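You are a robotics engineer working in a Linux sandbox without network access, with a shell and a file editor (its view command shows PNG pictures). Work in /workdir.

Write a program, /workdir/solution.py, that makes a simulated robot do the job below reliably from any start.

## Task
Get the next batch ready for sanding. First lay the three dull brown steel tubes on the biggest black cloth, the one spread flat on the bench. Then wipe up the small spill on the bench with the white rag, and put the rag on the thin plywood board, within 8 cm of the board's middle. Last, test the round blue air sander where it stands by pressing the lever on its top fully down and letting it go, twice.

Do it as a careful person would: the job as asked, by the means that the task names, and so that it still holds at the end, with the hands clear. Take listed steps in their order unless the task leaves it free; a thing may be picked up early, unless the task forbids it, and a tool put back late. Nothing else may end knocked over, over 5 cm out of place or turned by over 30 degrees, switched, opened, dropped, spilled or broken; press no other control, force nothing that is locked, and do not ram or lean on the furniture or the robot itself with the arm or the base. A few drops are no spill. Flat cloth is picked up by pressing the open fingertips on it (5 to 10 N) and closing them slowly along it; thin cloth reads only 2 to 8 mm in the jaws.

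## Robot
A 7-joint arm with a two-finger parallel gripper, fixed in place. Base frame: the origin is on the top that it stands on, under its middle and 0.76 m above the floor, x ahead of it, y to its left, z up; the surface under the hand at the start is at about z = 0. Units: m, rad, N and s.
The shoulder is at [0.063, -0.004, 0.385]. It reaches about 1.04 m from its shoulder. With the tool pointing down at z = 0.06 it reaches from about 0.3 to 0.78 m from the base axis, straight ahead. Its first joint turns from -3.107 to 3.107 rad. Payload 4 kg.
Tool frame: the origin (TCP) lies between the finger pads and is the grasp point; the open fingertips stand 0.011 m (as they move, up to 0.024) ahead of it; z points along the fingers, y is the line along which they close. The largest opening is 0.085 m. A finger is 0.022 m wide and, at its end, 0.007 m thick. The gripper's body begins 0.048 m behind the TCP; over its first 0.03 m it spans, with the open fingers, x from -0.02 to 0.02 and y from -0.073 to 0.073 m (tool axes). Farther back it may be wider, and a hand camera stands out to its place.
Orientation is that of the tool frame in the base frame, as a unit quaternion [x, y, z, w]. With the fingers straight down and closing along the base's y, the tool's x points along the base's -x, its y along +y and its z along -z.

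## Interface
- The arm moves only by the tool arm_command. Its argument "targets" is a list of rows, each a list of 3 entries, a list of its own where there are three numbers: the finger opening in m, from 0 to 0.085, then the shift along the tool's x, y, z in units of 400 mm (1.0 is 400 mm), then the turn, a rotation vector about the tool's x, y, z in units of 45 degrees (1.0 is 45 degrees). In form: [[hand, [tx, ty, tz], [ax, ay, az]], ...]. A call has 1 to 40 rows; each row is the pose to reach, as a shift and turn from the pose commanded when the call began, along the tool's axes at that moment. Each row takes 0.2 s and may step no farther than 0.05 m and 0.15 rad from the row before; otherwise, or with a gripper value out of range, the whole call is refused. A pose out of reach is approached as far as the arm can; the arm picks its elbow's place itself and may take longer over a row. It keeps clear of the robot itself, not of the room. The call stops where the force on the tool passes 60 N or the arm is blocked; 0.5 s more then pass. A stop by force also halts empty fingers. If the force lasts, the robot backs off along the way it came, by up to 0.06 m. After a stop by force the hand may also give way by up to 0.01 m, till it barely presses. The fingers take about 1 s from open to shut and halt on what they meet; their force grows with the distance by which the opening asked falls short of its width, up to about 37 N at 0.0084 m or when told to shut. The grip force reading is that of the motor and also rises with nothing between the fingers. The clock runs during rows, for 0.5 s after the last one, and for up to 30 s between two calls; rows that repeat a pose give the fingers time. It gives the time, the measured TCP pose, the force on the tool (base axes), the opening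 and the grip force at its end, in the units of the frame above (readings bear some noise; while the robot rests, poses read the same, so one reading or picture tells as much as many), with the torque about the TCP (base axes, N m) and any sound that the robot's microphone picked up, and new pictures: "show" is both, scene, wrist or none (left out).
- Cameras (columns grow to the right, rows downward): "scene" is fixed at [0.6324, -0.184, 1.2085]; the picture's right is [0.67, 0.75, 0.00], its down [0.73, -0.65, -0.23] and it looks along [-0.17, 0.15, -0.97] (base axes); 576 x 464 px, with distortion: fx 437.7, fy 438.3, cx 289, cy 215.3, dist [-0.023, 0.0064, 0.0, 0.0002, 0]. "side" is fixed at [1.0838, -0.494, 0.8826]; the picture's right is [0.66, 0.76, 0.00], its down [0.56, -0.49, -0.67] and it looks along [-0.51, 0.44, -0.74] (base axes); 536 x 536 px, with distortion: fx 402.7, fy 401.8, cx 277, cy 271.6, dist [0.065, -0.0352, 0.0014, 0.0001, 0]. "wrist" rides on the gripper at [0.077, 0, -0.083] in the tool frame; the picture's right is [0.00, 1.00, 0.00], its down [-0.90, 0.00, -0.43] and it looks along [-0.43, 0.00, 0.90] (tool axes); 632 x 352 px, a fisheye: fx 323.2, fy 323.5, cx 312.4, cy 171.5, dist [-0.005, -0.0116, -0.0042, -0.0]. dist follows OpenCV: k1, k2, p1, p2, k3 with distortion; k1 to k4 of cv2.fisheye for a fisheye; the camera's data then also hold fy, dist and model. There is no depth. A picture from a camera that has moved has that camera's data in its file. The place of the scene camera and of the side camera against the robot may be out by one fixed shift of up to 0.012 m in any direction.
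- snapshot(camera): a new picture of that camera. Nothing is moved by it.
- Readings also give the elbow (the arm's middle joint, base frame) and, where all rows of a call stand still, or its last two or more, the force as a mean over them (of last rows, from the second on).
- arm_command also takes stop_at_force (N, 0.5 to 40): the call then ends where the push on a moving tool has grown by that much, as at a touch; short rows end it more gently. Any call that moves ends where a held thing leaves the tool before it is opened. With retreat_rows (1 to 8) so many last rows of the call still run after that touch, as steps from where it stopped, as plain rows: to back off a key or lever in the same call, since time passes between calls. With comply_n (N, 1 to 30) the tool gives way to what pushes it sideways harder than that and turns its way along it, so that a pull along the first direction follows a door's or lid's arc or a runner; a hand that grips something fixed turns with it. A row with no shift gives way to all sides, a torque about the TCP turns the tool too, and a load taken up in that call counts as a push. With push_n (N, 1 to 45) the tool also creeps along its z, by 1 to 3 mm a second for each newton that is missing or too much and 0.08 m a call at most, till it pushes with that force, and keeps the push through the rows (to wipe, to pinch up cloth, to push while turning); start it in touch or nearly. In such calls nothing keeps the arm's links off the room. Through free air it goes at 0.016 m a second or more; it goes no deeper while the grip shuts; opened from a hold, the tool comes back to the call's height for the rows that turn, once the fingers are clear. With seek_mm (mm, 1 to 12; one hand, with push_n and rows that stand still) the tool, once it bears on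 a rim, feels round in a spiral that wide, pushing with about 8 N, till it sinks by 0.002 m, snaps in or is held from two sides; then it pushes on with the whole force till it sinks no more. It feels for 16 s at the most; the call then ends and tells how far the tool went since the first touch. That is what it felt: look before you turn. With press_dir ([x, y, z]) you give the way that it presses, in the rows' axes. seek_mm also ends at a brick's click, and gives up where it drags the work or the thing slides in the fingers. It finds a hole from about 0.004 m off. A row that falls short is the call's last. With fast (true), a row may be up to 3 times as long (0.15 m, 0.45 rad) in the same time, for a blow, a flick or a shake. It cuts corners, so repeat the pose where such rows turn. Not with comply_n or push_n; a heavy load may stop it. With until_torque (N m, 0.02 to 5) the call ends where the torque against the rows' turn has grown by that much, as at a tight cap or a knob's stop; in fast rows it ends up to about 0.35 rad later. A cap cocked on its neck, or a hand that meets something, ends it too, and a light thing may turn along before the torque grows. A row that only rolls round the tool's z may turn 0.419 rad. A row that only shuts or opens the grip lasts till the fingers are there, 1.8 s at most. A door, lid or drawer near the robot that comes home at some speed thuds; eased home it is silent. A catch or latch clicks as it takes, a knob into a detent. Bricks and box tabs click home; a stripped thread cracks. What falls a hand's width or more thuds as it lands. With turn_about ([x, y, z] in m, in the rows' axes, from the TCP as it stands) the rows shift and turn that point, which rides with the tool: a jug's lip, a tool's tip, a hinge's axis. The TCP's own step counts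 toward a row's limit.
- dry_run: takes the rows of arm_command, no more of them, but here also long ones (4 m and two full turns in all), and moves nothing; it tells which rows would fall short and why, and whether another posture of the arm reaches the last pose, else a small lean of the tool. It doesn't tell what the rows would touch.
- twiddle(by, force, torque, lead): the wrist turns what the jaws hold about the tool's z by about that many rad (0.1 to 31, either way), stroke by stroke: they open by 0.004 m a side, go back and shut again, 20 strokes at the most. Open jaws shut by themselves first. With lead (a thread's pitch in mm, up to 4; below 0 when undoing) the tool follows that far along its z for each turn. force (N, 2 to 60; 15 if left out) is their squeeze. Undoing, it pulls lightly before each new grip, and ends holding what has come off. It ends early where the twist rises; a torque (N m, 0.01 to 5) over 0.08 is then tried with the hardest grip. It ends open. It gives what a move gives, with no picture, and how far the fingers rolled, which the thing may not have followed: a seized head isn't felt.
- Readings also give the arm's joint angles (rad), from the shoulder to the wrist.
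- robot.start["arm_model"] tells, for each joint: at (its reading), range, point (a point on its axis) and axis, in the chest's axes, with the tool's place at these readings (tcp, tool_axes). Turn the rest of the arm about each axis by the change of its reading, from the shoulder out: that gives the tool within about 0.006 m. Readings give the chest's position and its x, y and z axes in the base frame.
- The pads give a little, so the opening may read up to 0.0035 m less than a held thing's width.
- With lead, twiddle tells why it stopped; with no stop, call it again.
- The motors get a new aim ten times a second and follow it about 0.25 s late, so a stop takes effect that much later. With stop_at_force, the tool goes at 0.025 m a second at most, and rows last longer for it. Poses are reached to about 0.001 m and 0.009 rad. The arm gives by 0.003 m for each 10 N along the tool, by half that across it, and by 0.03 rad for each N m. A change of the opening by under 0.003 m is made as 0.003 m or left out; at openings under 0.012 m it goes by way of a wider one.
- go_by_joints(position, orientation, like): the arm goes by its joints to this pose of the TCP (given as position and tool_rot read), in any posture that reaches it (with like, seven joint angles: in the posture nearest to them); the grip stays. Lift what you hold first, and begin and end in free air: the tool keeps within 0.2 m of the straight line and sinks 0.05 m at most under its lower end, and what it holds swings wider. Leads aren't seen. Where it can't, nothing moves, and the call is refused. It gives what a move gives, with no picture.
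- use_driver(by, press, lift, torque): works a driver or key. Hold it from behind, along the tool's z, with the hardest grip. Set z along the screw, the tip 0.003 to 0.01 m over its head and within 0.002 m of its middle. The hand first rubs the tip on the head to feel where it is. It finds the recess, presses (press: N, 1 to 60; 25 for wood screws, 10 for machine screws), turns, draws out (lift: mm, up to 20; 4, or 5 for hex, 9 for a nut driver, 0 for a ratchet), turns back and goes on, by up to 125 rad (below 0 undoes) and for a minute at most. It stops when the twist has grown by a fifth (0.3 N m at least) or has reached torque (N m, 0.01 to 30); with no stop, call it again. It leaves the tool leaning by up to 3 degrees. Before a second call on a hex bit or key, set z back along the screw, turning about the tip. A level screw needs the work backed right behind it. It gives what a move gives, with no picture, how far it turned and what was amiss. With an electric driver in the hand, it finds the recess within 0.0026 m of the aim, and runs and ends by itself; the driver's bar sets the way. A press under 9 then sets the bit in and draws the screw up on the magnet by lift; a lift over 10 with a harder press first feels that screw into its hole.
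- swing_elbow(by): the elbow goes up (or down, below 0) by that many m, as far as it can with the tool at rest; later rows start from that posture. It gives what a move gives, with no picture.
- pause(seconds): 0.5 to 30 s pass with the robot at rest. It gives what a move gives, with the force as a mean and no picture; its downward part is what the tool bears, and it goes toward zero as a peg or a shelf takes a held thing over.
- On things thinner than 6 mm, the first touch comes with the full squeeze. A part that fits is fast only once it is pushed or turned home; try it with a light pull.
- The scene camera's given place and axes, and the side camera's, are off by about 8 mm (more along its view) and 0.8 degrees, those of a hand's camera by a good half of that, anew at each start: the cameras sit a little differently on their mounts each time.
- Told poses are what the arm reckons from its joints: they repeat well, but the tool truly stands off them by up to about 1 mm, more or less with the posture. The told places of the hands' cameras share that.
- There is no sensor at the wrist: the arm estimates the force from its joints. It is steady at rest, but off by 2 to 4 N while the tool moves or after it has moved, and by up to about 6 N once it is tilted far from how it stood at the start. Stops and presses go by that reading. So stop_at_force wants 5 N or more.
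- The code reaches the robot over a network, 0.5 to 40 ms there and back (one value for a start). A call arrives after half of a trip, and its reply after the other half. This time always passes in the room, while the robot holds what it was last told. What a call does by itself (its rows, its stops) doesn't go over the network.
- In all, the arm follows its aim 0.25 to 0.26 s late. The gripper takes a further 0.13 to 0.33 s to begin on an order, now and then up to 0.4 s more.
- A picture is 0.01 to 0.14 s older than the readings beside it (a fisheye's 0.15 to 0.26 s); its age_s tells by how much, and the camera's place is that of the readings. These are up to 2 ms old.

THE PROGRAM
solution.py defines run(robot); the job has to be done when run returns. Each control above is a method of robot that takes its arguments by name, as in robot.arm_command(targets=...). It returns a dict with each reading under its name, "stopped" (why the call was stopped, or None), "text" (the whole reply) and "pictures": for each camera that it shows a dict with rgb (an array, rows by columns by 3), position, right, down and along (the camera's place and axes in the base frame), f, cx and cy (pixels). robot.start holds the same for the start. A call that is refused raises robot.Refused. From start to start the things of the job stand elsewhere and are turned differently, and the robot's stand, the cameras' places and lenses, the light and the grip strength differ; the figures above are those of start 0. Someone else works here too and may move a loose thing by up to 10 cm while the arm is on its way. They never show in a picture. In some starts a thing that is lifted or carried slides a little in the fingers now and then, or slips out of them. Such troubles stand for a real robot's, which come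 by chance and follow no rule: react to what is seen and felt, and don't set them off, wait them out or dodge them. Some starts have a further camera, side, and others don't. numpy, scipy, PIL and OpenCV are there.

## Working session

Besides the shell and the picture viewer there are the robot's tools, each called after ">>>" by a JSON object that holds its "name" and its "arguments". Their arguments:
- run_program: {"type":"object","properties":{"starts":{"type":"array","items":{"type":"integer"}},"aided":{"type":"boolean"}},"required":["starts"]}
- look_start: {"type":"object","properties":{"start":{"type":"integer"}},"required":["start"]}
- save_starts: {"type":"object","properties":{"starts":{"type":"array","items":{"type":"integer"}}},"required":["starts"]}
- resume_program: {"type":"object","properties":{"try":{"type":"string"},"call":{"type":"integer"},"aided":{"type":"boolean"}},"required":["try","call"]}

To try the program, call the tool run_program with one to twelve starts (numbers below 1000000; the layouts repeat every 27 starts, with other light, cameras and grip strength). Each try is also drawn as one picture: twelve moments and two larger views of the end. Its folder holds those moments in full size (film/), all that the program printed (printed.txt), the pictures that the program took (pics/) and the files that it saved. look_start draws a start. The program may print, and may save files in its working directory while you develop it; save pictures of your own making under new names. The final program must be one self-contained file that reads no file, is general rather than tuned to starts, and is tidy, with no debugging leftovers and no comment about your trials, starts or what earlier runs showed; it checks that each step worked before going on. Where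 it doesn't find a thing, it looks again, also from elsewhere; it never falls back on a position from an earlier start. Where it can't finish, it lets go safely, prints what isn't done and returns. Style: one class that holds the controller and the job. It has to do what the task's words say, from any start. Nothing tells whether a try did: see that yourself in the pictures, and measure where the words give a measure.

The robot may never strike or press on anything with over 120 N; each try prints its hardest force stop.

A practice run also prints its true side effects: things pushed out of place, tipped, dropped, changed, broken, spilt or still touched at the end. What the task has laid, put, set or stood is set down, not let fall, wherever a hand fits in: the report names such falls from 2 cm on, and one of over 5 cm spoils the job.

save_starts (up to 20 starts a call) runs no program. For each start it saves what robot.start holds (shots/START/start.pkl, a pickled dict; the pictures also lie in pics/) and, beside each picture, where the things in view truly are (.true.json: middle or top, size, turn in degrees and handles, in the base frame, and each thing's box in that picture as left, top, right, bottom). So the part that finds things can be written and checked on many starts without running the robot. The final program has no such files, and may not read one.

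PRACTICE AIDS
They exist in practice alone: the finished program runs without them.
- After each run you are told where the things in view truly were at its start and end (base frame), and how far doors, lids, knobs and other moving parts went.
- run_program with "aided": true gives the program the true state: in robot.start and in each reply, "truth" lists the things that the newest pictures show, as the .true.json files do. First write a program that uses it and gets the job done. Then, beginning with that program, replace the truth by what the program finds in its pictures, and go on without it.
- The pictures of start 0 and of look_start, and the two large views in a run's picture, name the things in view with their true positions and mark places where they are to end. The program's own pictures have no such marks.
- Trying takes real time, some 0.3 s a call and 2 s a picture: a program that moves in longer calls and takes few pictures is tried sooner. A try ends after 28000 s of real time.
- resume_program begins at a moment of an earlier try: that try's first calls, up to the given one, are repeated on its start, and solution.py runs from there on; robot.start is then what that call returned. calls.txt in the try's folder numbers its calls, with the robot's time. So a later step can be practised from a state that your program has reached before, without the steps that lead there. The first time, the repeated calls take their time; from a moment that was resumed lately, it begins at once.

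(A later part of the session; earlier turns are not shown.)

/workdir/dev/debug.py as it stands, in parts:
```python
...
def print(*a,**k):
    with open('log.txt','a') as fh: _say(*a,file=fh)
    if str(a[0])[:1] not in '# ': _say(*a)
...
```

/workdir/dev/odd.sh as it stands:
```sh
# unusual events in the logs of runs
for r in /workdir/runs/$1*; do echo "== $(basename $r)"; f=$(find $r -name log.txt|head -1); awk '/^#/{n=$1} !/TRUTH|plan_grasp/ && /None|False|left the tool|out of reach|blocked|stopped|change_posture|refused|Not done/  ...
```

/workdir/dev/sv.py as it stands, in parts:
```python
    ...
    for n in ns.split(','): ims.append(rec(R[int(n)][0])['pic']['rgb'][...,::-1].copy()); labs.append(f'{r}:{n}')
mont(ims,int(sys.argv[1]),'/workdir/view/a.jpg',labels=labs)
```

>>> {"name": "run_program", "arguments": {"starts": [49,56,57,58,59,60,61,62,63,64,65,66]}}

```text
start 49: the program ran to its end; ended at 224 s after 132 calls; force stops 0; side effects: none; picture: runs/013_start49/film.png
truly, at the start (base frame, m): dull steel tube middle [0.161, 0.262, 0.006], turned 153.0 degrees; black work cloth middle [0.267, -0.363, 0.001], its own corners [[0.36, -0.77, 0.001], [0.623, -0.431, 0.001], [0.125, -0.04, 0.001], [-0.123, -0.299, 0.001]], 100% lying open; dull steel tube middle [0.417, -0.035, 0.006], turned 135.0 degrees; dull steel tube middle [0.412, 0.04, 0.006], turned 135.0 degrees; white rag middle [0.5, -0.309, 0.011], its own corners [[0.611, -0.421, 0.002], [0.596, -0.323, 0.001], [0.435, -0.129, 0.001], [0.386, -0.342, 0.001]], 90% lying open; plywood offcut middle [0.566, 0.141, 0.005], turned 135.0 degrees; sander lever middle [0.842, -0.105, 0.107], turned to -11.0 degrees (shut -11.0, open 1.0); sanding block middle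 [0.7, -0.007, 0.015], turned 125.0 degrees
truly, at the end (base frame, m): dull steel tube middle [0.263, -0.318, 0.007], turned 140.0 degrees; black work cloth middle [0.267, -0.363, 0.001], its own corners [[0.36, -0.77, 0.001], [0.623, -0.43, 0.001], [0.125, -0.04, 0.001], [-0.122, -0.299, 0.001]], 100% lying open; dull steel tube middle [0.212, -0.329, 0.007], turned 140.0 degrees; dull steel tube middle [0.165, -0.353, 0.007], turned 140.0 degrees; white rag middle [0.564, 0.15, 0.022], its own corners [[0.557, 0.193, 0.013], [0.578, 0.1, 0.012], [0.683, 0.082, 0.002], [0.549, 0.245, 0.009]], 56% lying open; plywood offcut middle [0.566, 0.141, 0.005], turned 135.0 degrees; sander lever middle [0.847, -0.106, 0.107], turned to -11.0 degrees (shut -11.0, open 1.0); sanding block middle [0.703, -0.003, 0.015], turned 125.0 degrees; air sander middle [0.856, -0.097, 0.058], turned 43.0 degrees; sander pad middle [0.839, -0.113, 0.008], turned to 2.5 degrees (shut 0.0, open 360.0); used P240 sanding disc middle [0.839, -0.113, 0.0], turned 46.0 degrees; blow gun trigger middle [0.917, 0.096, 0.011], turned to -0.0 degrees (shut 0.0, open 15.0); blow gun middle [0.881, 0.103, 0.011], turned 45.0 degrees
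truly, parts that move: sander lever turns from -11 (shut) to 1 (open) degrees: -11 at the start, -11 to 1 on the way, -11 at the end; sander pad turns from 0 (shut) to 360 (open) degrees: -0 at the start, -2.6 to 2.8 on the way, 2.5 at the end; pressure knob turns from 0 (shut) to 270 (open) degrees: 210 at the start, 210 to 210 on the way, 210 at the end; red air valve turns from 90 (shut) to 0 (open) degrees: 0 at the start, 0 to 0 on the way, 0 at the end; blow gun trigger turns from 0 (shut) to 15 (open) degrees: -0 at the start, -0 to -0 on the way, -0 at the end
The job is done.

start 56: the program ran to its end; ended at 263 s after 164 calls; force stops 0; side effects: none; picture: runs/013_start56/film.png
truly, at the start (base frame, m): dull steel tube middle [0.186, 0.319, 0.006], turned -12.0 degrees; black work cloth middle [0.267, -0.363, 0.001], its own corners [[0.36, -0.77, 0.001], [0.623, -0.431, 0.001], [0.125, -0.04, 0.001], [-0.123, -0.299, 0.001]], 100% lying open; dull steel tube middle [0.404, 0.002, 0.006], turned -47.0 degrees; dull steel tube middle [0.412, 0.04, 0.006], turned 135.0 degrees; white rag middle [0.5, -0.309, 0.011], its own corners [[0.611, -0.421, 0.002], [0.596, -0.323, 0.001], [0.435, -0.129, 0.001], [0.386, -0.342, 0.001]], 90% lying open; plywood offcut middle [0.482, 0.154, 0.005], turned -142.0 degrees; sander lever middle [0.842, -0.105, 0.107], turned to -11.0 degrees (shut -11.0, open 1.0); sanding block middle [0.7, -0.007, 0.015], turned 125.0 degrees; air sander middle [0.851, -0.096, 0.058], turned 45.0 degrees; sander pad middle [0.834, -0.113, 0.008], turned to -0.0 degrees (shut 0.0, open 360.0); used P240 sanding disc middle [0.834, -0.113, 0.0], turned 45.0 degrees
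truly, at the end (base frame, m): dull steel tube middle [0.241, -0.296, 0.007], turned -40.0 degrees; black work cloth middle [0.268, -0.363, 0.001], its own corners [[0.36, -0.77, 0.001], [0.623, -0.43, 0.001], [0.125, -0.04, 0.001], [-0.122, -0.299, 0.001]], 100% lying open; dull steel tube middle [0.204, -0.379, 0.007], turned -40.0 degrees; dull steel tube middle [0.217, -0.333, 0.007], turned 140.0 degrees; white rag middle [0.454, 0.14, 0.023], its own corners [[0.386, 0.093, 0.01], [0.482, 0.106, 0.014], [0.551, 0.204, 0.009], [0.373, 0.133, 0.007]], 40% lying open; plywood offcut middle [0.482, 0.154, 0.005], turned -142.0 degrees; sander lever middle [0.846, -0.106, 0.107], turned to -11.0 degrees (shut -11.0, open 1.0); sanding block middle [0.701, -0.006, 0.015], turned 124.0 degrees; air sander middle [0.856, -0.097, 0.058], turned 42.0 degrees; sander pad middle [0.838, -0.113, 0.008], turned to 3.7 degrees (shut 0.0, open 360.0); used P240 sanding disc middle [0.838, -0.113, 0.0], turned 46.0 degrees; blow gun trigger middle [0.917, 0.096, 0.011], turned to -0.0 degrees (shut 0.0, open 15.0)
truly, parts that move: sander lever turns from -11 (shut) to 1 (open) degrees: -11 at the start, -11 to 1 on the way, -11 at the end; sander pad turns from 0 (shut) to 360 (open) degrees: -0 at the start, -1.3 to 3.7 on the way, 3.7 at the end; blow gun trigger turns from 0 (shut) to 15 (open) degrees: -0 at the start, -0 to -0 on the way, -0 at the end; pressure knob turns from 0 (shut) to 270 (open) degrees: 210 at the start, 210 to 210 on the way, 210 at the end
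The job is done.

start 57: the program ran to its end; ended at 265 s after 160 calls; force stops 0; side effects: none; picture: runs/013_start57/film.png
truly, at the start (base frame, m): dull steel tube middle [0.869, 0.167, 0.006], turned -71.0 degrees; black work cloth middle [0.404, 0.318, 0.001], its own corners [[0.051, 0.54, 0.001], [0.105, 0.115, 0.001], [0.733, 0.19, 0.001], [0.725, 0.548, 0.001]], 100% lying open; dull steel tube middle [0.599, -0.029, 0.006], turned 5.0 degrees; dull steel tube middle [0.592, -0.078, 0.006], turned 180.0 degrees; white rag middle [0.278, 0.115, 0.011], its own corners [[0.121, 0.116, 0.002], [0.2, 0.057, 0.001], [0.452, 0.034, 0.001], [0.335, 0.219, 0.001]], 90% lying open; plywood offcut middle [0.55, -0.25, 0.005], turned 0.0 degrees; sander lever middle [0.18, -0.271, 0.107], turned to -11.0 degrees (shut -11.0, open 1.0); sanded steel tube middle [0.229, 0.487, 0.018], turned -13.0 degrees; sanded steel tube middle [0.234, 0.479, 0.007], turned -13.0 degrees; sanded steel tube middle [0.24, 0.498, 0.018], turned -13.0 degrees; sanded steel tube middle [0.24, 0.491, 0.007], turned -13.0 degrees; sanded steel tube middle [0.248, 0.503, 0.007], turned -13.0 degrees; sanded steel tube middle [0.238, 0.512, 0.018], turned -13.0 degrees; sanded steel tube middle [0.245, 0.531, 0.028], turned -13.0 degrees; sanded steel tube middle [0.24, 0.525, 0.017], turned -13.0 degrees; sanded steel tube middle [0.243, 0.531, 0.007], turned -13.0 degrees
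truly, at the end (base frame, m): dull steel tube middle [0.515, 0.284, 0.007], turned -180.0 degrees; black work cloth middle [0.404, 0.318, 0.001], its own corners [[0.051, 0.54, 0.001], [0.105, 0.114, 0.001], [0.733, 0.19, 0.001], [0.725, 0.548, 0.001]], 100% lying open; dull steel tube middle [0.481, 0.38, 0.007], turned 0.0 degrees; dull steel tube middle [0.492, 0.333, 0.007], turned -180.0 degrees; white rag middle [0.584, -0.226, 0.021], its own corners [[0.665, -0.116, 0.01], [0.571, -0.144, 0.012], [0.453, -0.31, 0.007], [0.654, -0.285, 0.007]], 69% lying open; plywood offcut middle [0.55, -0.25, 0.005], turned 0.0 degrees; sander lever middle [0.181, -0.273, 0.107], turned to -11.0 degrees (shut -11.0, open 1.0); air sander middle [0.181, -0.286, 0.058], turned -89.0 degrees; sander pad middle [0.181, -0.262, 0.008], turned to -0.6 degrees (shut 0.0, open 360.0); used P240 sanding disc middle [0.181, -0.262, 0.0], turned -90.0 degrees; blow gun trigger middle [0.27, -0.466, 0.011], turned to -0.0 degrees (shut 0.0, open 15.0); sanding block middle [0.351, -0.248, 0.015], turned -9.0 degrees; blow gun middle [0.3, -0.446, 0.011], turned -90.0 degrees; black air hose middle [0.428, -0.534, 0.011]; pressure knob middle [0.536, -0.623, 0.218], turned to 210.0 degrees (shut 0.0, open 270.0); red air valve middle [0.506, -0.67, 0.309], turned to 0.0 degrees (shut 90.0, open 0.0)
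truly, parts that move: sander lever turns from -11 (shut) to 1 (open) degrees: -11 at the start, -11 to 1 on the way, -11 at the end; red air valve turns from 90 (shut) to 0 (open) degrees: 0 at the start, 0 to 0 on the way, 0 at the end; pressure knob turns from 0 (shut) to 270 (open) degrees: 210 at the start, 210 to 210 on the way, 210 at the end; sander pad turns from 0 (shut) to 360 (open) degrees: -0 at the start, -1.3 to 1.8 on the way, -0.6 at the end; blow gun trigger turns from 0 (shut) to 15 (open) degrees: -0 at the start, -0 to -0 on the way, -0 at the end
The job is done.

start 58: the program ran to its end; ended at 224 s after 130 calls; force stops 0; side effects: none; picture: runs/013_start58/film.png
truly, at the start (base frame, m): dull steel tube middle [0.918, 0.068, 0.006], turned 10.0 degrees; black work cloth middle [0.404, 0.318, 0.001], its own corners [[0.051, 0.54, 0.001], [0.105, 0.115, 0.001], [0.733, 0.19, 0.001], [0.725, 0.548, 0.001]], 100% lying open; dull steel tube middle [0.53, -0.02, 0.006], turned 0.0 degrees; dull steel tube middle [0.648, -0.072, 0.006], turned -174.0 degrees; white rag middle [0.278, 0.115, 0.011], its own corners [[0.121, 0.116, 0.002], [0.2, 0.057, 0.001], [0.452, 0.034, 0.001], [0.335, 0.219, 0.001]], 90% lying open; plywood offcut middle [0.688, -0.214, 0.005], turned 84.0 degrees; sander lever middle [0.18, -0.271, 0.107], turned to -11.0 degrees (shut -11.0, open 1.0); sanding block middle [0.35, -0.24, 0.015], turned -10.0 degrees
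truly, at the end (base frame, m): dull steel tube middle [0.501, 0.285, 0.007], turned 0.0 degrees; black work cloth middle [0.404, 0.318, 0.001], its own corners [[0.051, 0.54, 0.001], [0.106, 0.114, 0.001], [0.733, 0.19, 0.001], [0.725, 0.548, 0.001]], 100% lying open; dull steel tube middle [0.479, 0.332, 0.007], turned 0.0 degrees; dull steel tube middle [0.479, 0.38, 0.007], turned -180.0 degrees; white rag middle [0.723, -0.204, 0.025], its own corners [[0.742, -0.146, 0.013], [0.74, -0.237, 0.011], [0.711, -0.325, 0.0], [0.774, -0.145, 0.044]], 42% lying open; plywood offcut middle [0.688, -0.214, 0.005], turned 84.0 degrees; sander lever middle [0.18, -0.273, 0.107], turned to -11.0 degrees (shut -11.0, open 1.0); air sander middle [0.18, -0.286, 0.058], turned -91.0 degrees; sander pad middle [0.18, -0.262, 0.008], turned to 1.0 degrees (shut 0.0, open 360.0); used P240 sanding disc middle [0.18, -0.262, 0.0], turned -90.0 degrees; blow gun trigger middle [0.27, -0.466, 0.011], turned to -0.0 degrees (shut 0.0, open 15.0); sanding block middle [0.35, -0.245, 0.015], turned -12.0 degrees; blow gun middle [0.3, -0.446, 0.011], turned -90.0 degrees; black air hose middle [0.428, -0.534, 0.011]; pressure knob middle [0.536, -0.623, 0.218], turned to 210.0 degrees (shut 0.0, open 270.0); red air valve middle [0.506, -0.67, 0.309], turned to 0.0 degrees (shut 90.0, open 0.0)
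truly, parts that move: sander lever turns from -11 (shut) to 1 (open) degrees: -11 at the start, -11 to 1 on the way, -11 at the end; red air valve turns from 90 (shut) to 0 (open) degrees: 0 at the start, 0 to 0 on the way, 0 at the end; pressure knob turns from 0 (shut) to 270 (open) degrees: 210 at the start, 210 to 210 on the way, 210 at the end; sander pad turns from 0 (shut) to 360 (open) degrees: -0 at the start, -0.3 to 3.7 on the way, 1 at the end; blow gun trigger turns from 0 (shut) to 15 (open) degrees: -0 at the start, -0 to -0 on the way, -0 at the end
The job is done.

start 59: the program ran to its end; ended at 303 s after 208 calls; force stops 0; side effects: none; picture: runs/013_start59/film.png
truly, at the start (base frame, m): dull steel tube middle [0.881, 0.163, 0.006], turned -150.0 degrees; black work cloth middle [0.504, 0.367, 0.001], its own corners [[0.151, 0.59, 0.001], [0.205, 0.164, 0.001], [0.833, 0.24, 0.001], [0.825, 0.598, 0.001]], 100% lying open; dull steel tube middle [0.63, 0.03, 0.006], turned 0.0 degrees; dull steel tube middle [0.687, -0.02, 0.006], turned 0.0 degrees; white rag middle [0.378, 0.165, 0.011], its own corners [[0.221, 0.166, 0.002], [0.3, 0.107, 0.001], [0.552, 0.084, 0.001], [0.435, 0.269, 0.001]], 90% lying open; plywood offcut middle [0.65, -0.2, 0.005], turned 0.0 degrees; sander lever middle [0.28, -0.221, 0.107], turned to -11.0 degrees (shut -11.0, open 1.0); sanding block middle [0.45, -0.19, 0.015], turned -10.0 degrees; air sander middle [0.28, -0.234, 0.058], turned -90.0 degrees; pressure knob middle [0.636, -0.573, 0.218], turned to 210.0 degrees (shut 0.0, open 270.0); red air valve middle [0.606, -0.62, 0.309], turned to 0.0 degrees (shut 90.0, open 0.0); blow gun middle [0.4, -0.396, 0.011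], turned -90.0 degrees; blow gun trigger middle [0.37, -0.416, 0.011], turned to -0.0 degrees (shut 0.0, open 15.0); sander pad middle [0.28, -0.21, 0.008], turned to -0.0 degrees (shut 0.0, open 360.0); used P240 sanding disc middle [0.28, -0.21, 0.0], turned -90.0 degrees; black air hose middle [0.528, -0.484, 0.011]
truly, at the end (base frame, m): dull steel tube middle [0.585, 0.416, 0.007], turned -180.0 degrees; black work cloth middle [0.504, 0.367, 0.001], its own corners [[0.151, 0.59, 0.001], [0.205, 0.164, 0.001], [0.833, 0.24, 0.001], [0.825, 0.598, 0.001]], 100% lying open; dull steel tube middle [0.588, 0.379, 0.007], turned 0.0 degrees; dull steel tube middle [0.588, 0.332, 0.007], turned 0.0 degrees; white rag middle [0.652, -0.205, 0.025], its own corners [[0.677, -0.068, 0.009], [0.611, -0.141, 0.01], [0.624, -0.202, 0.014], [0.72, -0.292, 0.014]], 53% lying open; plywood offcut middle [0.65, -0.2, 0.005], turned 0.0 degrees; sander lever middle [0.282, -0.222, 0.107], turned to -11.0 degrees (shut -11.0, open 1.0); air sander middle [0.282, -0.235, 0.058], turned -88.0 degrees; sander pad middle [0.281, -0.211, 0.008], turned to -2.0 degrees (shut 0.0, open 360.0); used P240 sanding disc middle [0.281, -0.211, 0.0], turned -90.0 degrees; sanding block middle [0.45, -0.193, 0.015], turned -11.0 degrees; blow gun trigger middle [0.37, -0.416, 0.011], turned to -0.0 degrees (shut 0.0, open 15.0); blow gun middle [0.4, -0.396, 0.011], turned -90.0 degrees; black air hose middle [0.528, -0.484, 0.011]; pressure knob middle [0.636, -0.573, 0.218], turned to 210.0 degrees (shut 0.0, open 270.0); red air valve middle [0.606, -0.62, 0.309], turned to 0.0 degrees (shut 90.0, open 0.0)
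truly, parts that move: sander lever turns from -11 (shut) to 1 (open) degrees: -11 at the start, -11 to 1 on the way, -11 at the end; pressure knob turns from 0 (shut) to 270 (open) degrees: 210 at the start, 210 to 210 on the way, 210 at the end; red air valve turns from 90 (shut) to 0 (open) degrees: 0 at the start, 0 to 0 on the way, 0 at the end; blow gun trigger turns from 0 (shut) to 15 (open) degrees: -0 at the start, -0 to -0 on the way, -0 at the end; sander pad turns from 0 (shut) to 360 (open) degrees: -0 at the start, -2.5 to 6.2 on the way, -2 at the end
The job is done.

start 60: the program ran to its end; ended at 239 s after 138 calls; force stops 0; side effects: none; picture: runs/013_start60/film.png
truly, at the start (base frame, m): dull steel tube middle [0.852, 0.192, 0.006], turned 93.0 degrees; black work cloth middle [0.404, 0.318, 0.001], its own corners [[0.051, 0.54, 0.001], [0.105, 0.115, 0.001], [0.733, 0.19, 0.001], [0.725, 0.548, 0.001]], 100% lying open; dull steel tube middle [0.53, -0.02, 0.006], turned 0.0 degrees; dull steel tube middle [0.774, -0.097, 0.006], turned 2.0 degrees; white rag middle [0.278, 0.115, 0.011], its own corners [[0.121, 0.116, 0.002], [0.2, 0.057, 0.001], [0.452, 0.034, 0.001], [0.335, 0.219, 0.001]], 90% lying open; plywood offcut middle [0.55, -0.25, 0.005], turned 0.0 degrees; sander lever middle [0.18, -0.271, 0.107], turned to -11.0 degrees (shut -11.0, open 1.0); sanded steel tube middle [0.229, 0.487, 0.018], turned -13.0 degrees; sanded steel tube middle [0.234, 0.479, 0.007], turned -13.0 degrees; sanded steel tube middle [0.24, 0.498, 0.018], turned -13.0 degrees; sanded steel tube middle [0.24, 0.491, 0.007], turned -13.0 degrees; sanded steel tube middle [0.248, 0.503, 0.007], turned -13.0 degrees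; sanded steel tube middle [0.238, 0.512, 0.018], turned -13.0 degrees; sanded steel tube middle [0.245, 0.531, 0.028], turned -13.0 degrees; sanded steel tube middle [0.24, 0.525, 0.017], turned -13.0 degrees; sanded steel tube middle [0.24, 0.538, 0.017], turned -13.0 degrees
truly, at the end (base frame, m): dull steel tube middle [0.501, 0.296, 0.007], turned 0.0 degrees; black work cloth middle [0.404, 0.318, 0.001], its own corners [[0.051, 0.54, 0.001], [0.105, 0.114, 0.001], [0.733, 0.19, 0.001], [0.725, 0.548, 0.001]], 100% lying open; dull steel tube middle [0.494, 0.332, 0.007], turned 0.0 degrees; dull steel tube middle [0.492, 0.38, 0.007], turned 0.0 degrees; white rag middle [0.561, -0.234, 0.018], its own corners [[0.588, -0.095, 0.008], [0.518, -0.164, 0.017], [0.427, -0.325, 0.002], [0.641, -0.317, 0.009]], 76% lying open; plywood offcut middle [0.55, -0.25, 0.005], turned 0.0 degrees; sander lever middle [0.18, -0.272, 0.107], turned to -11.0 degrees (shut -11.0, open 1.0); air sander middle [0.18, -0.285, 0.058], turned -90.0 degrees; sander pad middle [0.18, -0.261, 0.008], turned to 0.6 degrees (shut 0.0, open 360.0); used P240 sanding disc middle [0.18, -0.261, 0.0], turned -90.0 degrees; blow gun trigger middle [0.27, -0.466, 0.011], turned to -0.0 degrees (shut 0.0, open 15.0); sanding block middle [0.351, -0.247, 0.015], turned -11.0 degrees; blow gun middle [0.3, -0.446, 0.011], turned -90.0 degrees; black air hose middle [0.428, -0.534, 0.011]; pressure knob middle [0.536, -0.623, 0.218], turned to 210.0 degrees (shut 0.0, open 270.0); red air valve middle [0.506, -0.67, 0.309], turned to 0.0 degrees (shut 90.0, open 0.0)
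truly, parts that move: sander lever turns from -11 (shut) to 1 (open) degrees: -11 at the start, -11 to 1 on the way, -11 at the end; red air valve turns from 90 (shut) to 0 (open) degrees: 0 at the start, 0 to 0 on the way, 0 at the end; pressure knob turns from 0 (shut) to 270 (open) degrees: 210 at the start, 210 to 210 on the way, 210 at the end; sander pad turns from 0 (shut) to 360 (open) degrees: -0 at the start, -0.2 to 5.4 on the way, 0.6 at the end; blow gun trigger turns from 0 (shut) to 15 (open) degrees: -0 at the start, -0 to -0 on the way, -0 at the end
The job is done.

start 61: the program ran to its end; ended at 219 s after 129 calls; force stops 0; side effects: none; picture: runs/013_start61/film.png
truly, at the start (base frame, m): dull steel tube middle [0.879, 0.223, 0.006], turned 50.0 degrees; black work cloth middle [0.404, 0.318, 0.001], its own corners [[0.051, 0.54, 0.001], [0.105, 0.115, 0.001], [0.733, 0.19, 0.001], [0.725, 0.548, 0.001]], 100% lying open; dull steel tube middle [0.53, -0.02, 0.006], turned 0.0 degrees; dull steel tube middle [0.777, -0.091, 0.006], turned -93.0 degrees; white rag middle [0.278, 0.115, 0.011], its own corners [[0.121, 0.116, 0.002], [0.2, 0.057, 0.001], [0.452, 0.034, 0.001], [0.335, 0.219, 0.001]], 90% lying open; plywood offcut middle [0.599, -0.185, 0.005], turned -92.0 degrees; sander lever middle [0.18, -0.271, 0.107], turned to -11.0 degrees (shut -11.0, open 1.0)
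truly, at the end (base frame, m): dull steel tube middle [0.474, 0.379, 0.007], turned -10.0 degrees; black work cloth middle [0.404, 0.318, 0.001], its own corners [[0.051, 0.54, 0.001], [0.106, 0.114, 0.001], [0.733, 0.19, 0.001], [0.725, 0.548, 0.001]], 100% lying open; dull steel tube middle [0.482, 0.33, 0.007], turned -9.0 degrees; dull steel tube middle [0.481, 0.283, 0.007], turned 170.0 degrees; white rag middle [0.587, -0.167, 0.019], its own corners [[0.574, -0.088, 0.014], [0.554, -0.184, 0.01], [0.689, -0.293, 0.006], [0.626, -0.093, 0.001]], 62% lying open; plywood offcut middle [0.599, -0.185, 0.005], turned -92.0 degrees; sander lever middle [0.181, -0.273, 0.107], turned to -11.0 degrees (shut -11.0, open 1.0); air sander middle [0.18, -0.286, 0.058], turned -91.0 degrees; sander pad middle [0.181, -0.262, 0.008], turned to 1.1 degrees (shut 0.0, open 360.0); used P240 sanding disc middle [0.181, -0.262, 0.0], turned -90.0 degrees; blow gun trigger middle [0.27, -0.466, 0.011], turned to -0.0 degrees (shut 0.0, open 15.0); blow gun middle [0.3, -0.446, 0.011], turned -90.0 degrees; sanding block middle [0.35, -0.24, 0.015], turned -10.0 degrees; black air hose middle [0.428, -0.534, 0.011]; pressure knob middle [0.536, -0.623, 0.218], turned to 210.0 degrees (shut 0.0, open 270.0); red air valve middle [0.506, -0.67, 0.309], turned to 0.0 degrees (shut 90.0, open 0.0)
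truly, parts that move: sander lever turns from -11 (shut) to 1 (open) degrees: -11 at the start, -11 to 1 on the way, -11 at the end; red air valve turns from 90 (shut) to 0 (open) degrees: 0 at the start, 0 to 0 on the way, 0 at the end; pressure knob turns from 0 (shut) to 270 (open) degrees: 210 at the start, 210 to 210 on the way, 210 at the end; sander pad turns from 0 (shut) to 360 (open) degrees: -0 at the start, -0 to 6.1 on the way, 1.1 at the end; blow gun trigger turns from 0 (shut) to 15 (open) degrees: -0 at the start, -0 to -0 on the way, -0 at the end
The job is done.

start 62: the program ran to its end; ended at 244 s after 146 calls; force stops 0; side effects: none; picture: runs/013_start62/film.png
truly, at the start (base frame, m): dull steel tube middle [0.99, 0.06, 0.006], turned -56.0 degrees; black work cloth middle [0.454, 0.318, 0.001], its own corners [[0.101, 0.54, 0.001], [0.155, 0.115, 0.001], [0.783, 0.19, 0.001], [0.775, 0.548, 0.001]], 100% lying open; dull steel tube middle [0.58, -0.02, 0.006], turned 0.0 degrees; dull steel tube middle [0.637, -0.07, 0.006], turned 0.0 degrees; white rag middle [0.328, 0.115, 0.011], its own corners [[0.171, 0.116, 0.002], [0.25, 0.057, 0.001], [0.502, 0.034, 0.001], [0.385, 0.219, 0.001]], 90% lying open; plywood offcut middle [0.6, -0.25, 0.005], turned 0.0 degrees; sander lever middle [0.23, -0.271, 0.107], turned to -11.0 degrees (shut -11.0, open 1.0); sanding block middle [0.4, -0.24, 0.015], turned -10.0 degrees
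truly, at the end (base frame, m): dull steel tube middle [0.511, 0.392, 0.007], turned -10.0 degrees; black work cloth middle [0.454, 0.317, 0.001], its own corners [[0.101, 0.54, 0.001], [0.155, 0.114, 0.001], [0.783, 0.19, 0.001], [0.775, 0.548, 0.001]], 100% lying open; dull steel tube middle [0.529, 0.331, 0.007], turned -10.0 degrees; dull steel tube middle [0.494, 0.296, 0.007], turned -10.0 degrees; white rag middle [0.614, -0.266, 0.024], its own corners [[0.666, -0.26, 0.01], [0.577, -0.262, 0.01], [0.516, -0.224, 0.022], [0.673, -0.316, 0.009]], 42% lying open; plywood offcut middle [0.6, -0.25, 0.005], turned 0.0 degrees; sander lever middle [0.231, -0.274, 0.107], turned to -11.0 degrees (shut -11.0, open 1.0); air sander middle [0.231, -0.286, 0.058], turned -90.0 degrees; sander pad middle [0.231, -0.262, 0.008], turned to 0.7 degrees (shut 0.0, open 360.0); used P240 sanding disc middle [0.231, -0.262, 0.0], turned -90.0 degrees; sanding block middle [0.4, -0.243, 0.015], turned -8.0 degrees; blow gun trigger middle [0.32, -0.466, 0.011], turned to -0.0 degrees (shut 0.0, open 15.0); blow gun middle [0.35, -0.446, 0.011], turned -90.0 degrees; black air hose middle [0.478, -0.534, 0.011]
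truly, parts that move: sander lever turns from -11 (shut) to 1 (open) degrees: -11 at the start, -11 to 1 on the way, -11 at the end; red air valve turns from 90 (shut) to 0 (open) degrees: 0 at the start, 0 to 0 on the way, 0 at the end; pressure knob turns from 0 (shut) to 270 (open) degrees: 210 at the start, 210 to 210 on the way, 210 at the end; sander pad turns from 0 (shut) to 360 (open) degrees: -0 at the start, -0 to 7.3 on the way, 0.7 at the end; blow gun trigger turns from 0 (shut) to 15 (open) degrees: -0 at the start, -0 to -0 on the way, -0 at the end
The job is done.

start 63: the program ran to its end; ended at 255 s after 161 calls; force stops 0; side effects: none; picture: runs/013_start63/film.png
truly, at the start (base frame, m): dull steel tube middle [0.948, 0.198, 0.006], turned -77.0 degrees; black work cloth middle [0.404, 0.318, 0.001], its own corners [[0.051, 0.54, 0.001], [0.105, 0.115, 0.001], [0.733, 0.19, 0.001], [0.725, 0.548, 0.001]], 100% lying open; dull steel tube middle [0.53, -0.02, 0.006], turned 0.0 degrees; dull steel tube middle [0.587, -0.07, 0.006], turned 0.0 degrees; white rag middle [0.278, 0.115, 0.011], its own corners [[0.121, 0.116, 0.002], [0.2, 0.057, 0.001], [0.452, 0.034, 0.001], [0.335, 0.219, 0.001]], 90% lying open; plywood offcut middle [0.55, -0.25, 0.005], turned 0.0 degrees; sander lever middle [0.18, -0.271, 0.107], turned to -11.0 degrees (shut -11.0, open 1.0); sanded steel tube middle [0.229, 0.487, 0.018], turned -13.0 degrees; sanded steel tube middle [0.24, 0.498, 0.018], turned -13.0 degrees; sanded steel tube middle [0.234, 0.479, 0.007], turned -13.0 degrees; sanded steel tube middle [0.24, 0.491, 0.007], turned -13.0 degrees; sanded steel tube middle [0.248, 0.503, 0.007], turned -13.0 degrees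; sanded steel tube middle [0.238, 0.512, 0.018], turned -13.0 degrees; sanded steel tube middle [0.245, 0.531, 0.028], turned -13.0 degrees; sanded steel tube middle [0.24, 0.525, 0.017], turned -13.0 degrees; sanded steel tube middle [0.233, 0.554, 0.017], turned -14.0 degrees
truly, at the end (base frame, m): dull steel tube middle [0.441, 0.283, 0.007], turned 170.0 degrees; black work cloth middle [0.404, 0.318, 0.001], its own corners [[0.051, 0.54, 0.001], [0.106, 0.114, 0.001], [0.733, 0.19, 0.001], [0.725, 0.548, 0.001]], 100% lying open; dull steel tube middle [0.481, 0.342, 0.007], turned -10.0 degrees; dull steel tube middle [0.458, 0.313, 0.007], turned -11.0 degrees; white rag middle [0.587, -0.239, 0.025], its own corners [[0.689, -0.189, 0.001], [0.591, -0.192, 0.01], [0.433, -0.318, 0.021], [0.644, -0.295, 0.011]], 64% lying open; plywood offcut middle [0.55, -0.25, 0.005], turned 0.0 degrees; sander lever middle [0.181, -0.273, 0.107], turned to -11.0 degrees (shut -11.0, open 1.0); air sander middle [0.181, -0.286, 0.058], turned -90.0 degrees; sander pad middle [0.181, -0.262, 0.008], turned to -0.1 degrees (shut 0.0, open 360.0); used P240 sanding disc middle [0.181, -0.262, 0.0], turned -90.0 degrees; blow gun trigger middle [0.27, -0.466, 0.011], turned to -0.0 degrees (shut 0.0, open 15.0); sanding block middle [0.351, -0.252, 0.015], turned -9.0 degrees; blow gun middle [0.3, -0.446, 0.011], turned -90.0 degrees; black air hose middle [0.428, -0.534, 0.011]; pressure knob middle [0.536, -0.623, 0.218], turned to 210.0 degrees (shut 0.0, open 270.0); red air valve middle [0.506, -0.67, 0.309], turned to 0.0 degrees (shut 90.0, open 0.0)
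truly, parts that move: sander lever turns from -11 (shut) to 1 (open) degrees: -11 at the start, -11 to 1 on the way, -11 at the end; red air valve turns from 90 (shut) to 0 (open) degrees: 0 at the start, 0 to 0 on the way, 0 at the end; pressure knob turns from 0 (shut) to 270 (open) degrees: 210 at the start, 210 to 210 on the way, 210 at the end; sander pad turns from 0 (shut) to 360 (open) degrees: -0 at the start, -0.3 to 3.2 on the way, -0.1 at the end; blow gun trigger turns from 0 (shut) to 15 (open) degrees: -0 at the start, -0 to -0 on the way, -0 at the end
The job is done.

start 64: the program ran to its end; ended at 240 s after 133 calls; force stops 0; side effects: none; picture: runs/013_start64/film.png
truly, at the start (base frame, m): dull steel tube middle [0.975, 0.156, 0.006], turned 36.0 degrees; black work cloth middle [0.454, 0.318, 0.001], its own corners [[0.101, 0.54, 0.001], [0.155, 0.115, 0.001], [0.783, 0.19, 0.001], [0.775, 0.548, 0.001]], 100% lying open; dull steel tube middle [0.367, -0.006, 0.006], turned -179.0 degrees; dull steel tube middle [0.632, -0.081, 0.006], turned -11.0 degrees; white rag middle [0.328, 0.115, 0.011], its own corners [[0.171, 0.116, 0.002], [0.25, 0.057, 0.001], [0.502, 0.034, 0.001], [0.385, 0.219, 0.001]], 90% lying open; plywood offcut middle [0.6, -0.25, 0.005], turned 0.0 degrees; sander lever middle [0.23, -0.271, 0.107], turned to -11.0 degrees (shut -11.0, open 1.0); sanded steel tube middle [0.279, 0.487, 0.018], turned -13.0 degrees; sanded steel tube middle [0.29, 0.498, 0.018], turned -13.0 degrees; sanded steel tube middle [0.283, 0.479, 0.007], turned -13.0 degrees; sanded steel tube middle [0.29, 0.491, 0.007], turned -13.0 degrees; sanded steel tube middle [0.295, 0.531, 0.028], turned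 -13.0 degrees; sanded steel tube middle [0.298, 0.503, 0.007], turned -13.0 degrees; sanded steel tube middle [0.288, 0.512, 0.018], turned -13.0 degrees; sanded steel tube middle [0.29, 0.525, 0.017], turned -13.0 degrees; sanded steel tube middle [0.29, 0.538, 0.017], turned -13.0 degrees
truly, at the end (base frame, m): dull steel tube middle [0.505, 0.381, 0.007], turned -10.0 degrees; black work cloth middle [0.454, 0.318, 0.001], its own corners [[0.101, 0.54, 0.001], [0.156, 0.114, 0.001], [0.783, 0.19, 0.001], [0.775, 0.548, 0.001]], 100% lying open; dull steel tube middle [0.528, 0.285, 0.007], turned 171.0 degrees; dull steel tube middle [0.527, 0.332, 0.007], turned -10.0 degrees; white rag middle [0.607, -0.276, 0.022], its own corners [[0.651, -0.295, 0.01], [0.565, -0.264, 0.01], [0.507, -0.236, 0.015], [0.658, -0.345, 0.013]], 45% lying open; plywood offcut middle [0.6, -0.25, 0.005], turned 0.0 degrees; sander lever middle [0.231, -0.273, 0.107], turned to -11.0 degrees (shut -11.0, open 1.0); air sander middle [0.231, -0.286, 0.058], turned -91.0 degrees; sander pad middle [0.231, -0.262, 0.008], turned to 0.9 degrees (shut 0.0, open 360.0); used P240 sanding disc middle [0.231, -0.262, 0.0], turned -90.0 degrees; sanding block middle [0.4, -0.256, 0.015], turned -6.0 degrees; blow gun trigger middle [0.32, -0.466, 0.011], turned to -0.0 degrees (shut 0.0, open 15.0); blow gun middle [0.35, -0.446, 0.011], turned -90.0 degrees; black air hose middle [0.478, -0.534, 0.011]
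truly, parts that move: sander lever turns from -11 (shut) to 1 (open) degrees: -11 at the start, -11 to 1 on the way, -11 at the end; red air valve turns from 90 (shut) to 0 (open) degrees: 0 at the start, 0 to 0 on the way, 0 at the end; pressure knob turns from 0 (shut) to 270 (open) degrees: 210 at the start, 210 to 210 on the way, 210 at the end; sander pad turns from 0 (shut) to 360 (open) degrees: -0 at the start, -0.8 to 4.8 on the way, 0.9 at the end; blow gun trigger turns from 0 (shut) to 15 (open) degrees: -0 at the start, -0 to -0 on the way, -0 at the end
The job is done.

start 65: the program ran to its end; ended at 214 s after 134 calls; force stops 0; side effects: none; picture: runs/013_start65/film.png
truly, at the start (base frame, m): dull steel tube middle [0.883, 0.162, 0.006], turned -127.0 degrees; black work cloth middle [0.404, 0.318, 0.001], its own corners [[0.051, 0.54, 0.001], [0.105, 0.115, 0.001], [0.733, 0.19, 0.001], [0.725, 0.548, 0.001]], 100% lying open; dull steel tube middle [0.479, 0.004, 0.006], turned -3.0 degrees; dull steel tube middle [0.587, -0.07, 0.006], turned 0.0 degrees; white rag middle [0.278, 0.115, 0.011], its own corners [[0.121, 0.116, 0.002], [0.2, 0.057, 0.001], [0.452, 0.034, 0.001], [0.335, 0.219, 0.001]], 90% lying open; plywood offcut middle [0.55, -0.25, 0.005], turned 0.0 degrees; sander lever middle [0.18, -0.271, 0.107], turned to -11.0 degrees (shut -11.0, open 1.0); sanding block middle [0.35, -0.24, 0.015], turned -10.0 degrees
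truly, at the end (base frame, m): dull steel tube middle [0.485, 0.381, 0.007], turned 170.0 degrees; black work cloth middle [0.404, 0.318, 0.001], its own corners [[0.051, 0.54, 0.001], [0.106, 0.114, 0.001], [0.733, 0.19, 0.001], [0.725, 0.548, 0.001]], 100% lying open; dull steel tube middle [0.467, 0.295, 0.007], turned -10.0 degrees; dull steel tube middle [0.489, 0.332, 0.007], turned -10.0 degrees; white rag middle [0.567, -0.281, 0.02], its own corners [[0.625, -0.339, 0.014], [0.557, -0.269, 0.014], [0.427, -0.302, 0.001], [0.632, -0.338, 0.019]], 55% lying open; plywood offcut middle [0.55, -0.25, 0.005], turned 0.0 degrees; sander lever middle [0.181, -0.273, 0.107], turned to -11.0 degrees (shut -11.0, open 1.0); air sander middle [0.181, -0.286, 0.058], turned -88.0 degrees; sander pad middle [0.181, -0.262, 0.008], turned to -1.7 degrees (shut 0.0, open 360.0); used P240 sanding disc middle [0.181, -0.262, 0.0], turned -90.0 degrees; blow gun trigger middle [0.27, -0.466, 0.011], turned to -0.0 degrees (shut 0.0, open 15.0); sanding block middle [0.351, -0.25, 0.015], turned -3.0 degrees; blow gun middle [0.3, -0.446, 0.011], turned -90.0 degrees; black air hose middle [0.428, -0.534, 0.011]; pressure knob middle [0.536, -0.623, 0.218], turned to 210.0 degrees (shut 0.0, open 270.0); red air valve middle [0.506, -0.67, 0.309], turned to 0.0 degrees (shut 90.0, open 0.0)
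truly, parts that move: sander lever turns from -11 (shut) to 1 (open) degrees: -11 at the start, -11 to 1 on the way, -11 at the end; red air valve turns from 90 (shut) to 0 (open) degrees: 0 at the start, 0 to 0 on the way, 0 at the end; pressure knob turns from 0 (shut) to 270 (open) degrees: 210 at the start, 210 to 210 on the way, 210 at the end; sander pad turns from 0 (shut) to 360 (open) degrees: -0 at the start, -1.7 to 8.3 on the way, -1.7 at the end; blow gun trigger turns from 0 (shut) to 15 (open) degrees: -0 at the start, -0 to -0 on the way, -0 at the end
The job is done.

start 66: the program ran to its end; ended at 222 s after 130 calls; force stops 0; side effects: none; picture: runs/013_start66/film.png
truly, at the start (base frame, m): dull steel tube middle [0.218, 0.312, 0.006], turned 63.0 degrees; black work cloth middle [0.267, -0.363, 0.001], its own corners [[0.36, -0.77, 0.001], [0.623, -0.431, 0.001], [0.125, -0.04, 0.001], [-0.123, -0.299, 0.001]], 100% lying open; dull steel tube middle [0.417, -0.035, 0.006], turned 135.0 degrees; dull steel tube middle [0.412, 0.04, 0.006], turned 135.0 degrees; white rag middle [0.5, -0.309, 0.011], its own corners [[0.611, -0.421, 0.002], [0.596, -0.323, 0.001], [0.435, -0.129, 0.001], [0.386, -0.342, 0.001]], 90% lying open; plywood offcut middle [0.566, 0.141, 0.005], turned 135.0 degrees; sander lever middle [0.842, -0.105, 0.107], turned to -11.0 degrees (shut -11.0, open 1.0)
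truly, at the end (base frame, m): dull steel tube middle [0.228, -0.272, 0.007], turned -40.0 degrees; black work cloth middle [0.268, -0.363, 0.001], its own corners [[0.36, -0.77, 0.001], [0.623, -0.431, 0.001], [0.125, -0.04, 0.001], [-0.122, -0.299, 0.001]], 100% lying open; dull steel tube middle [0.215, -0.318, 0.007], turned 140.0 degrees; dull steel tube middle [0.202, -0.366, 0.007], turned 140.0 degrees; white rag middle [0.559, 0.175, 0.02], its own corners [[0.484, 0.231, 0.012], [0.534, 0.146, 0.01], [0.67, 0.109, 0.008], [0.527, 0.251, 0.012]], 47% lying open; plywood offcut middle [0.566, 0.141, 0.005], turned 135.0 degrees; sander lever middle [0.846, -0.106, 0.107], turned to -11.0 degrees (shut -11.0, open 1.0); sanding block middle [0.705, -0.003, 0.015], turned 125.0 degrees; air sander middle [0.855, -0.097, 0.058], turned 42.0 degrees; sander pad middle [0.838, -0.113, 0.008], turned to 3.4 degrees (shut 0.0, open 360.0); used P240 sanding disc middle [0.838, -0.113, 0.0], turned 45.0 degrees; blow gun trigger middle [0.917, 0.096, 0.011], turned to -0.0 degrees (shut 0.0, open 15.0)
truly, parts that move: sander lever turns from -11 (shut) to 1 (open) degrees: -11 at the start, -11 to 1 on the way, -11 at the end; sander pad turns from 0 (shut) to 360 (open) degrees: -0 at the start, -0 to 3.4 on the way, 3.4 at the end; pressure knob turns from 0 (shut) to 270 (open) degrees: 210 at the start, 210 to 210 on the way, 210 at the end; red air valve turns from 90 (shut) to 0 (open) degrees: 0 at the start, 0 to 0 on the way, 0 at the end; blow gun trigger turns from 0 (shut) to 15 (open) degrees: -0 at the start, -0 to -0 on the way, -0 at the end; deburrer switch turns from 0 (shut) to 60 (open) degrees: 0 at the start, 0 to 0 on the way, 0 at the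 end
The job is done.
```

```bash
cd /workdir; ls runs | grep 013; bash dev/odd.sh 013; ls runs/013_start59 | head -30; ls runs/013_start59/film
```

```text
013_start49
013_start56
013_start57
013_start58
013_start59
013_start60
013_start61
013_start62
013_start63
013_start64
013_start65
013_start66
== 013_start49
== 013_start56
== 013_start57
== 013_start58
== 013_start59
== 013_start60
== 013_start61
== 013_start62
== 013_start63
== 013_start64
#52 #52 change_posture<travel t=100.7 p=[0.4955,0.3672,0.3477] F=[1.0,0.4,2.3] w=0.0848 
== 013_start65
== 013_start66
calls.txt
film
film.png
log.txt
map.pkl
pics
printed.txt
solution.py
v002_scene.pkl
v003_wrist.pkl
v004_side.pkl
v006_scene.pkl
v007_wrist.pkl
v008_side.pkl
v010_scene.pkl
v011_wrist.pkl
v012_side.pkl
v014_wrist.pkl
v016_wrist.pkl
v024_scene.pkl
v025_wrist.pkl
v026_side.pkl
v028_wrist.pkl
v030_wrist.pkl
v038_scene.pkl
v039_wrist.pkl
v040_side.pkl
v042_wrist.pkl
v044_wrist.pkl
v052_scene.pkl
00_0s.png
01_21s.png
02_40s.png
03_62s.png
04_82s.png
05_101s.png
06_130s.png
07_166s.png
08_194s.png
09_234s.png
10_261s.png
11_303s.png
```

```bash
cd /workdir; cat dev/sv.py; python3 - <<'E'
import cv2,glob,numpy as np
ims=[]
for r in sorted(glob.glob('runs/013_*')):
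    f=sorted(glob.glob(r+'/film/*.png'))[-1]
    im=cv2.imread(f); print(r,im.shape, len(glob.glob(r+'/v*_side.pkl')))
    im=cv2.resize(im,(480,int(480*im.shape[0]/im.shape[1])))
    cv2.putText(im,r[-7:],(5,15),0,0.5,(0,255,255),1); ims.append(im)
h=max(i.shape[0] for i in ims)
ims=[np.pad(i,((0,h-i.shape[0]),(0,0),(0,0))) for i in ims]
cv2.imwrite('view/a.jpg',np.vstack([np.hstack(ims[i:i+4]) for i in range(0,12,4)]))
E
for r in runs/013_*; do echo $r $(grep -c "find_smears" $r/log.txt) $(grep "find_smears" $r/log.txt | sed 's/.*find_smears//' | tr -d '\n') ; done
```

```text
from rp import *
# usage: sv.py cols run:n,n,n ...
ims=[];labs=[]
for a in sys.argv[2:]:
    r,ns=a.split(':'); R=recs(r)
    for n in ns.split(','): ims.append(rec(R[int(n)][0])['pic']['rgb'][...,::-1].copy()); labs.append(f'{r}:{n}')
mont(ims,int(sys.argv[1]),'/workdir/view/a.jpg',labels=labs)
runs/013_start49 (400, 640, 3) 9
runs/013_start56 (400, 640, 3) 11
runs/013_start57 (400, 640, 3) 11
runs/013_start58 (400, 640, 3) 9
runs/013_start59 (400, 640, 3) 15
runs/013_start60 (400, 640, 3) 10
runs/013_start61 (400, 640, 3) 9
runs/013_start62 (400, 640, 3) 10
runs/013_start63 (400, 640, 3) 11
runs/013_start64 (400, 640, 3) 9
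runs/013_start65 (400, 640, 3) 9
runs/013_start66 (400, 640, 3) 9
runs/013_start49 2 [] []
runs/013_start56 4 [] [] [] []
runs/013_start57 3 [] [] []
runs/013_start58 3 [] [] []
runs/013_start59 4 [] [] [] []
runs/013_start60 2 [] []
runs/013_start61 3 [] [] []
runs/013_start62 4 [] [] [] []
runs/013_start63 3 [] [] []
runs/013_start64 2 [] []
runs/013_start65 4 [] [] [] []
runs/013_start66 3 [] [] []
```

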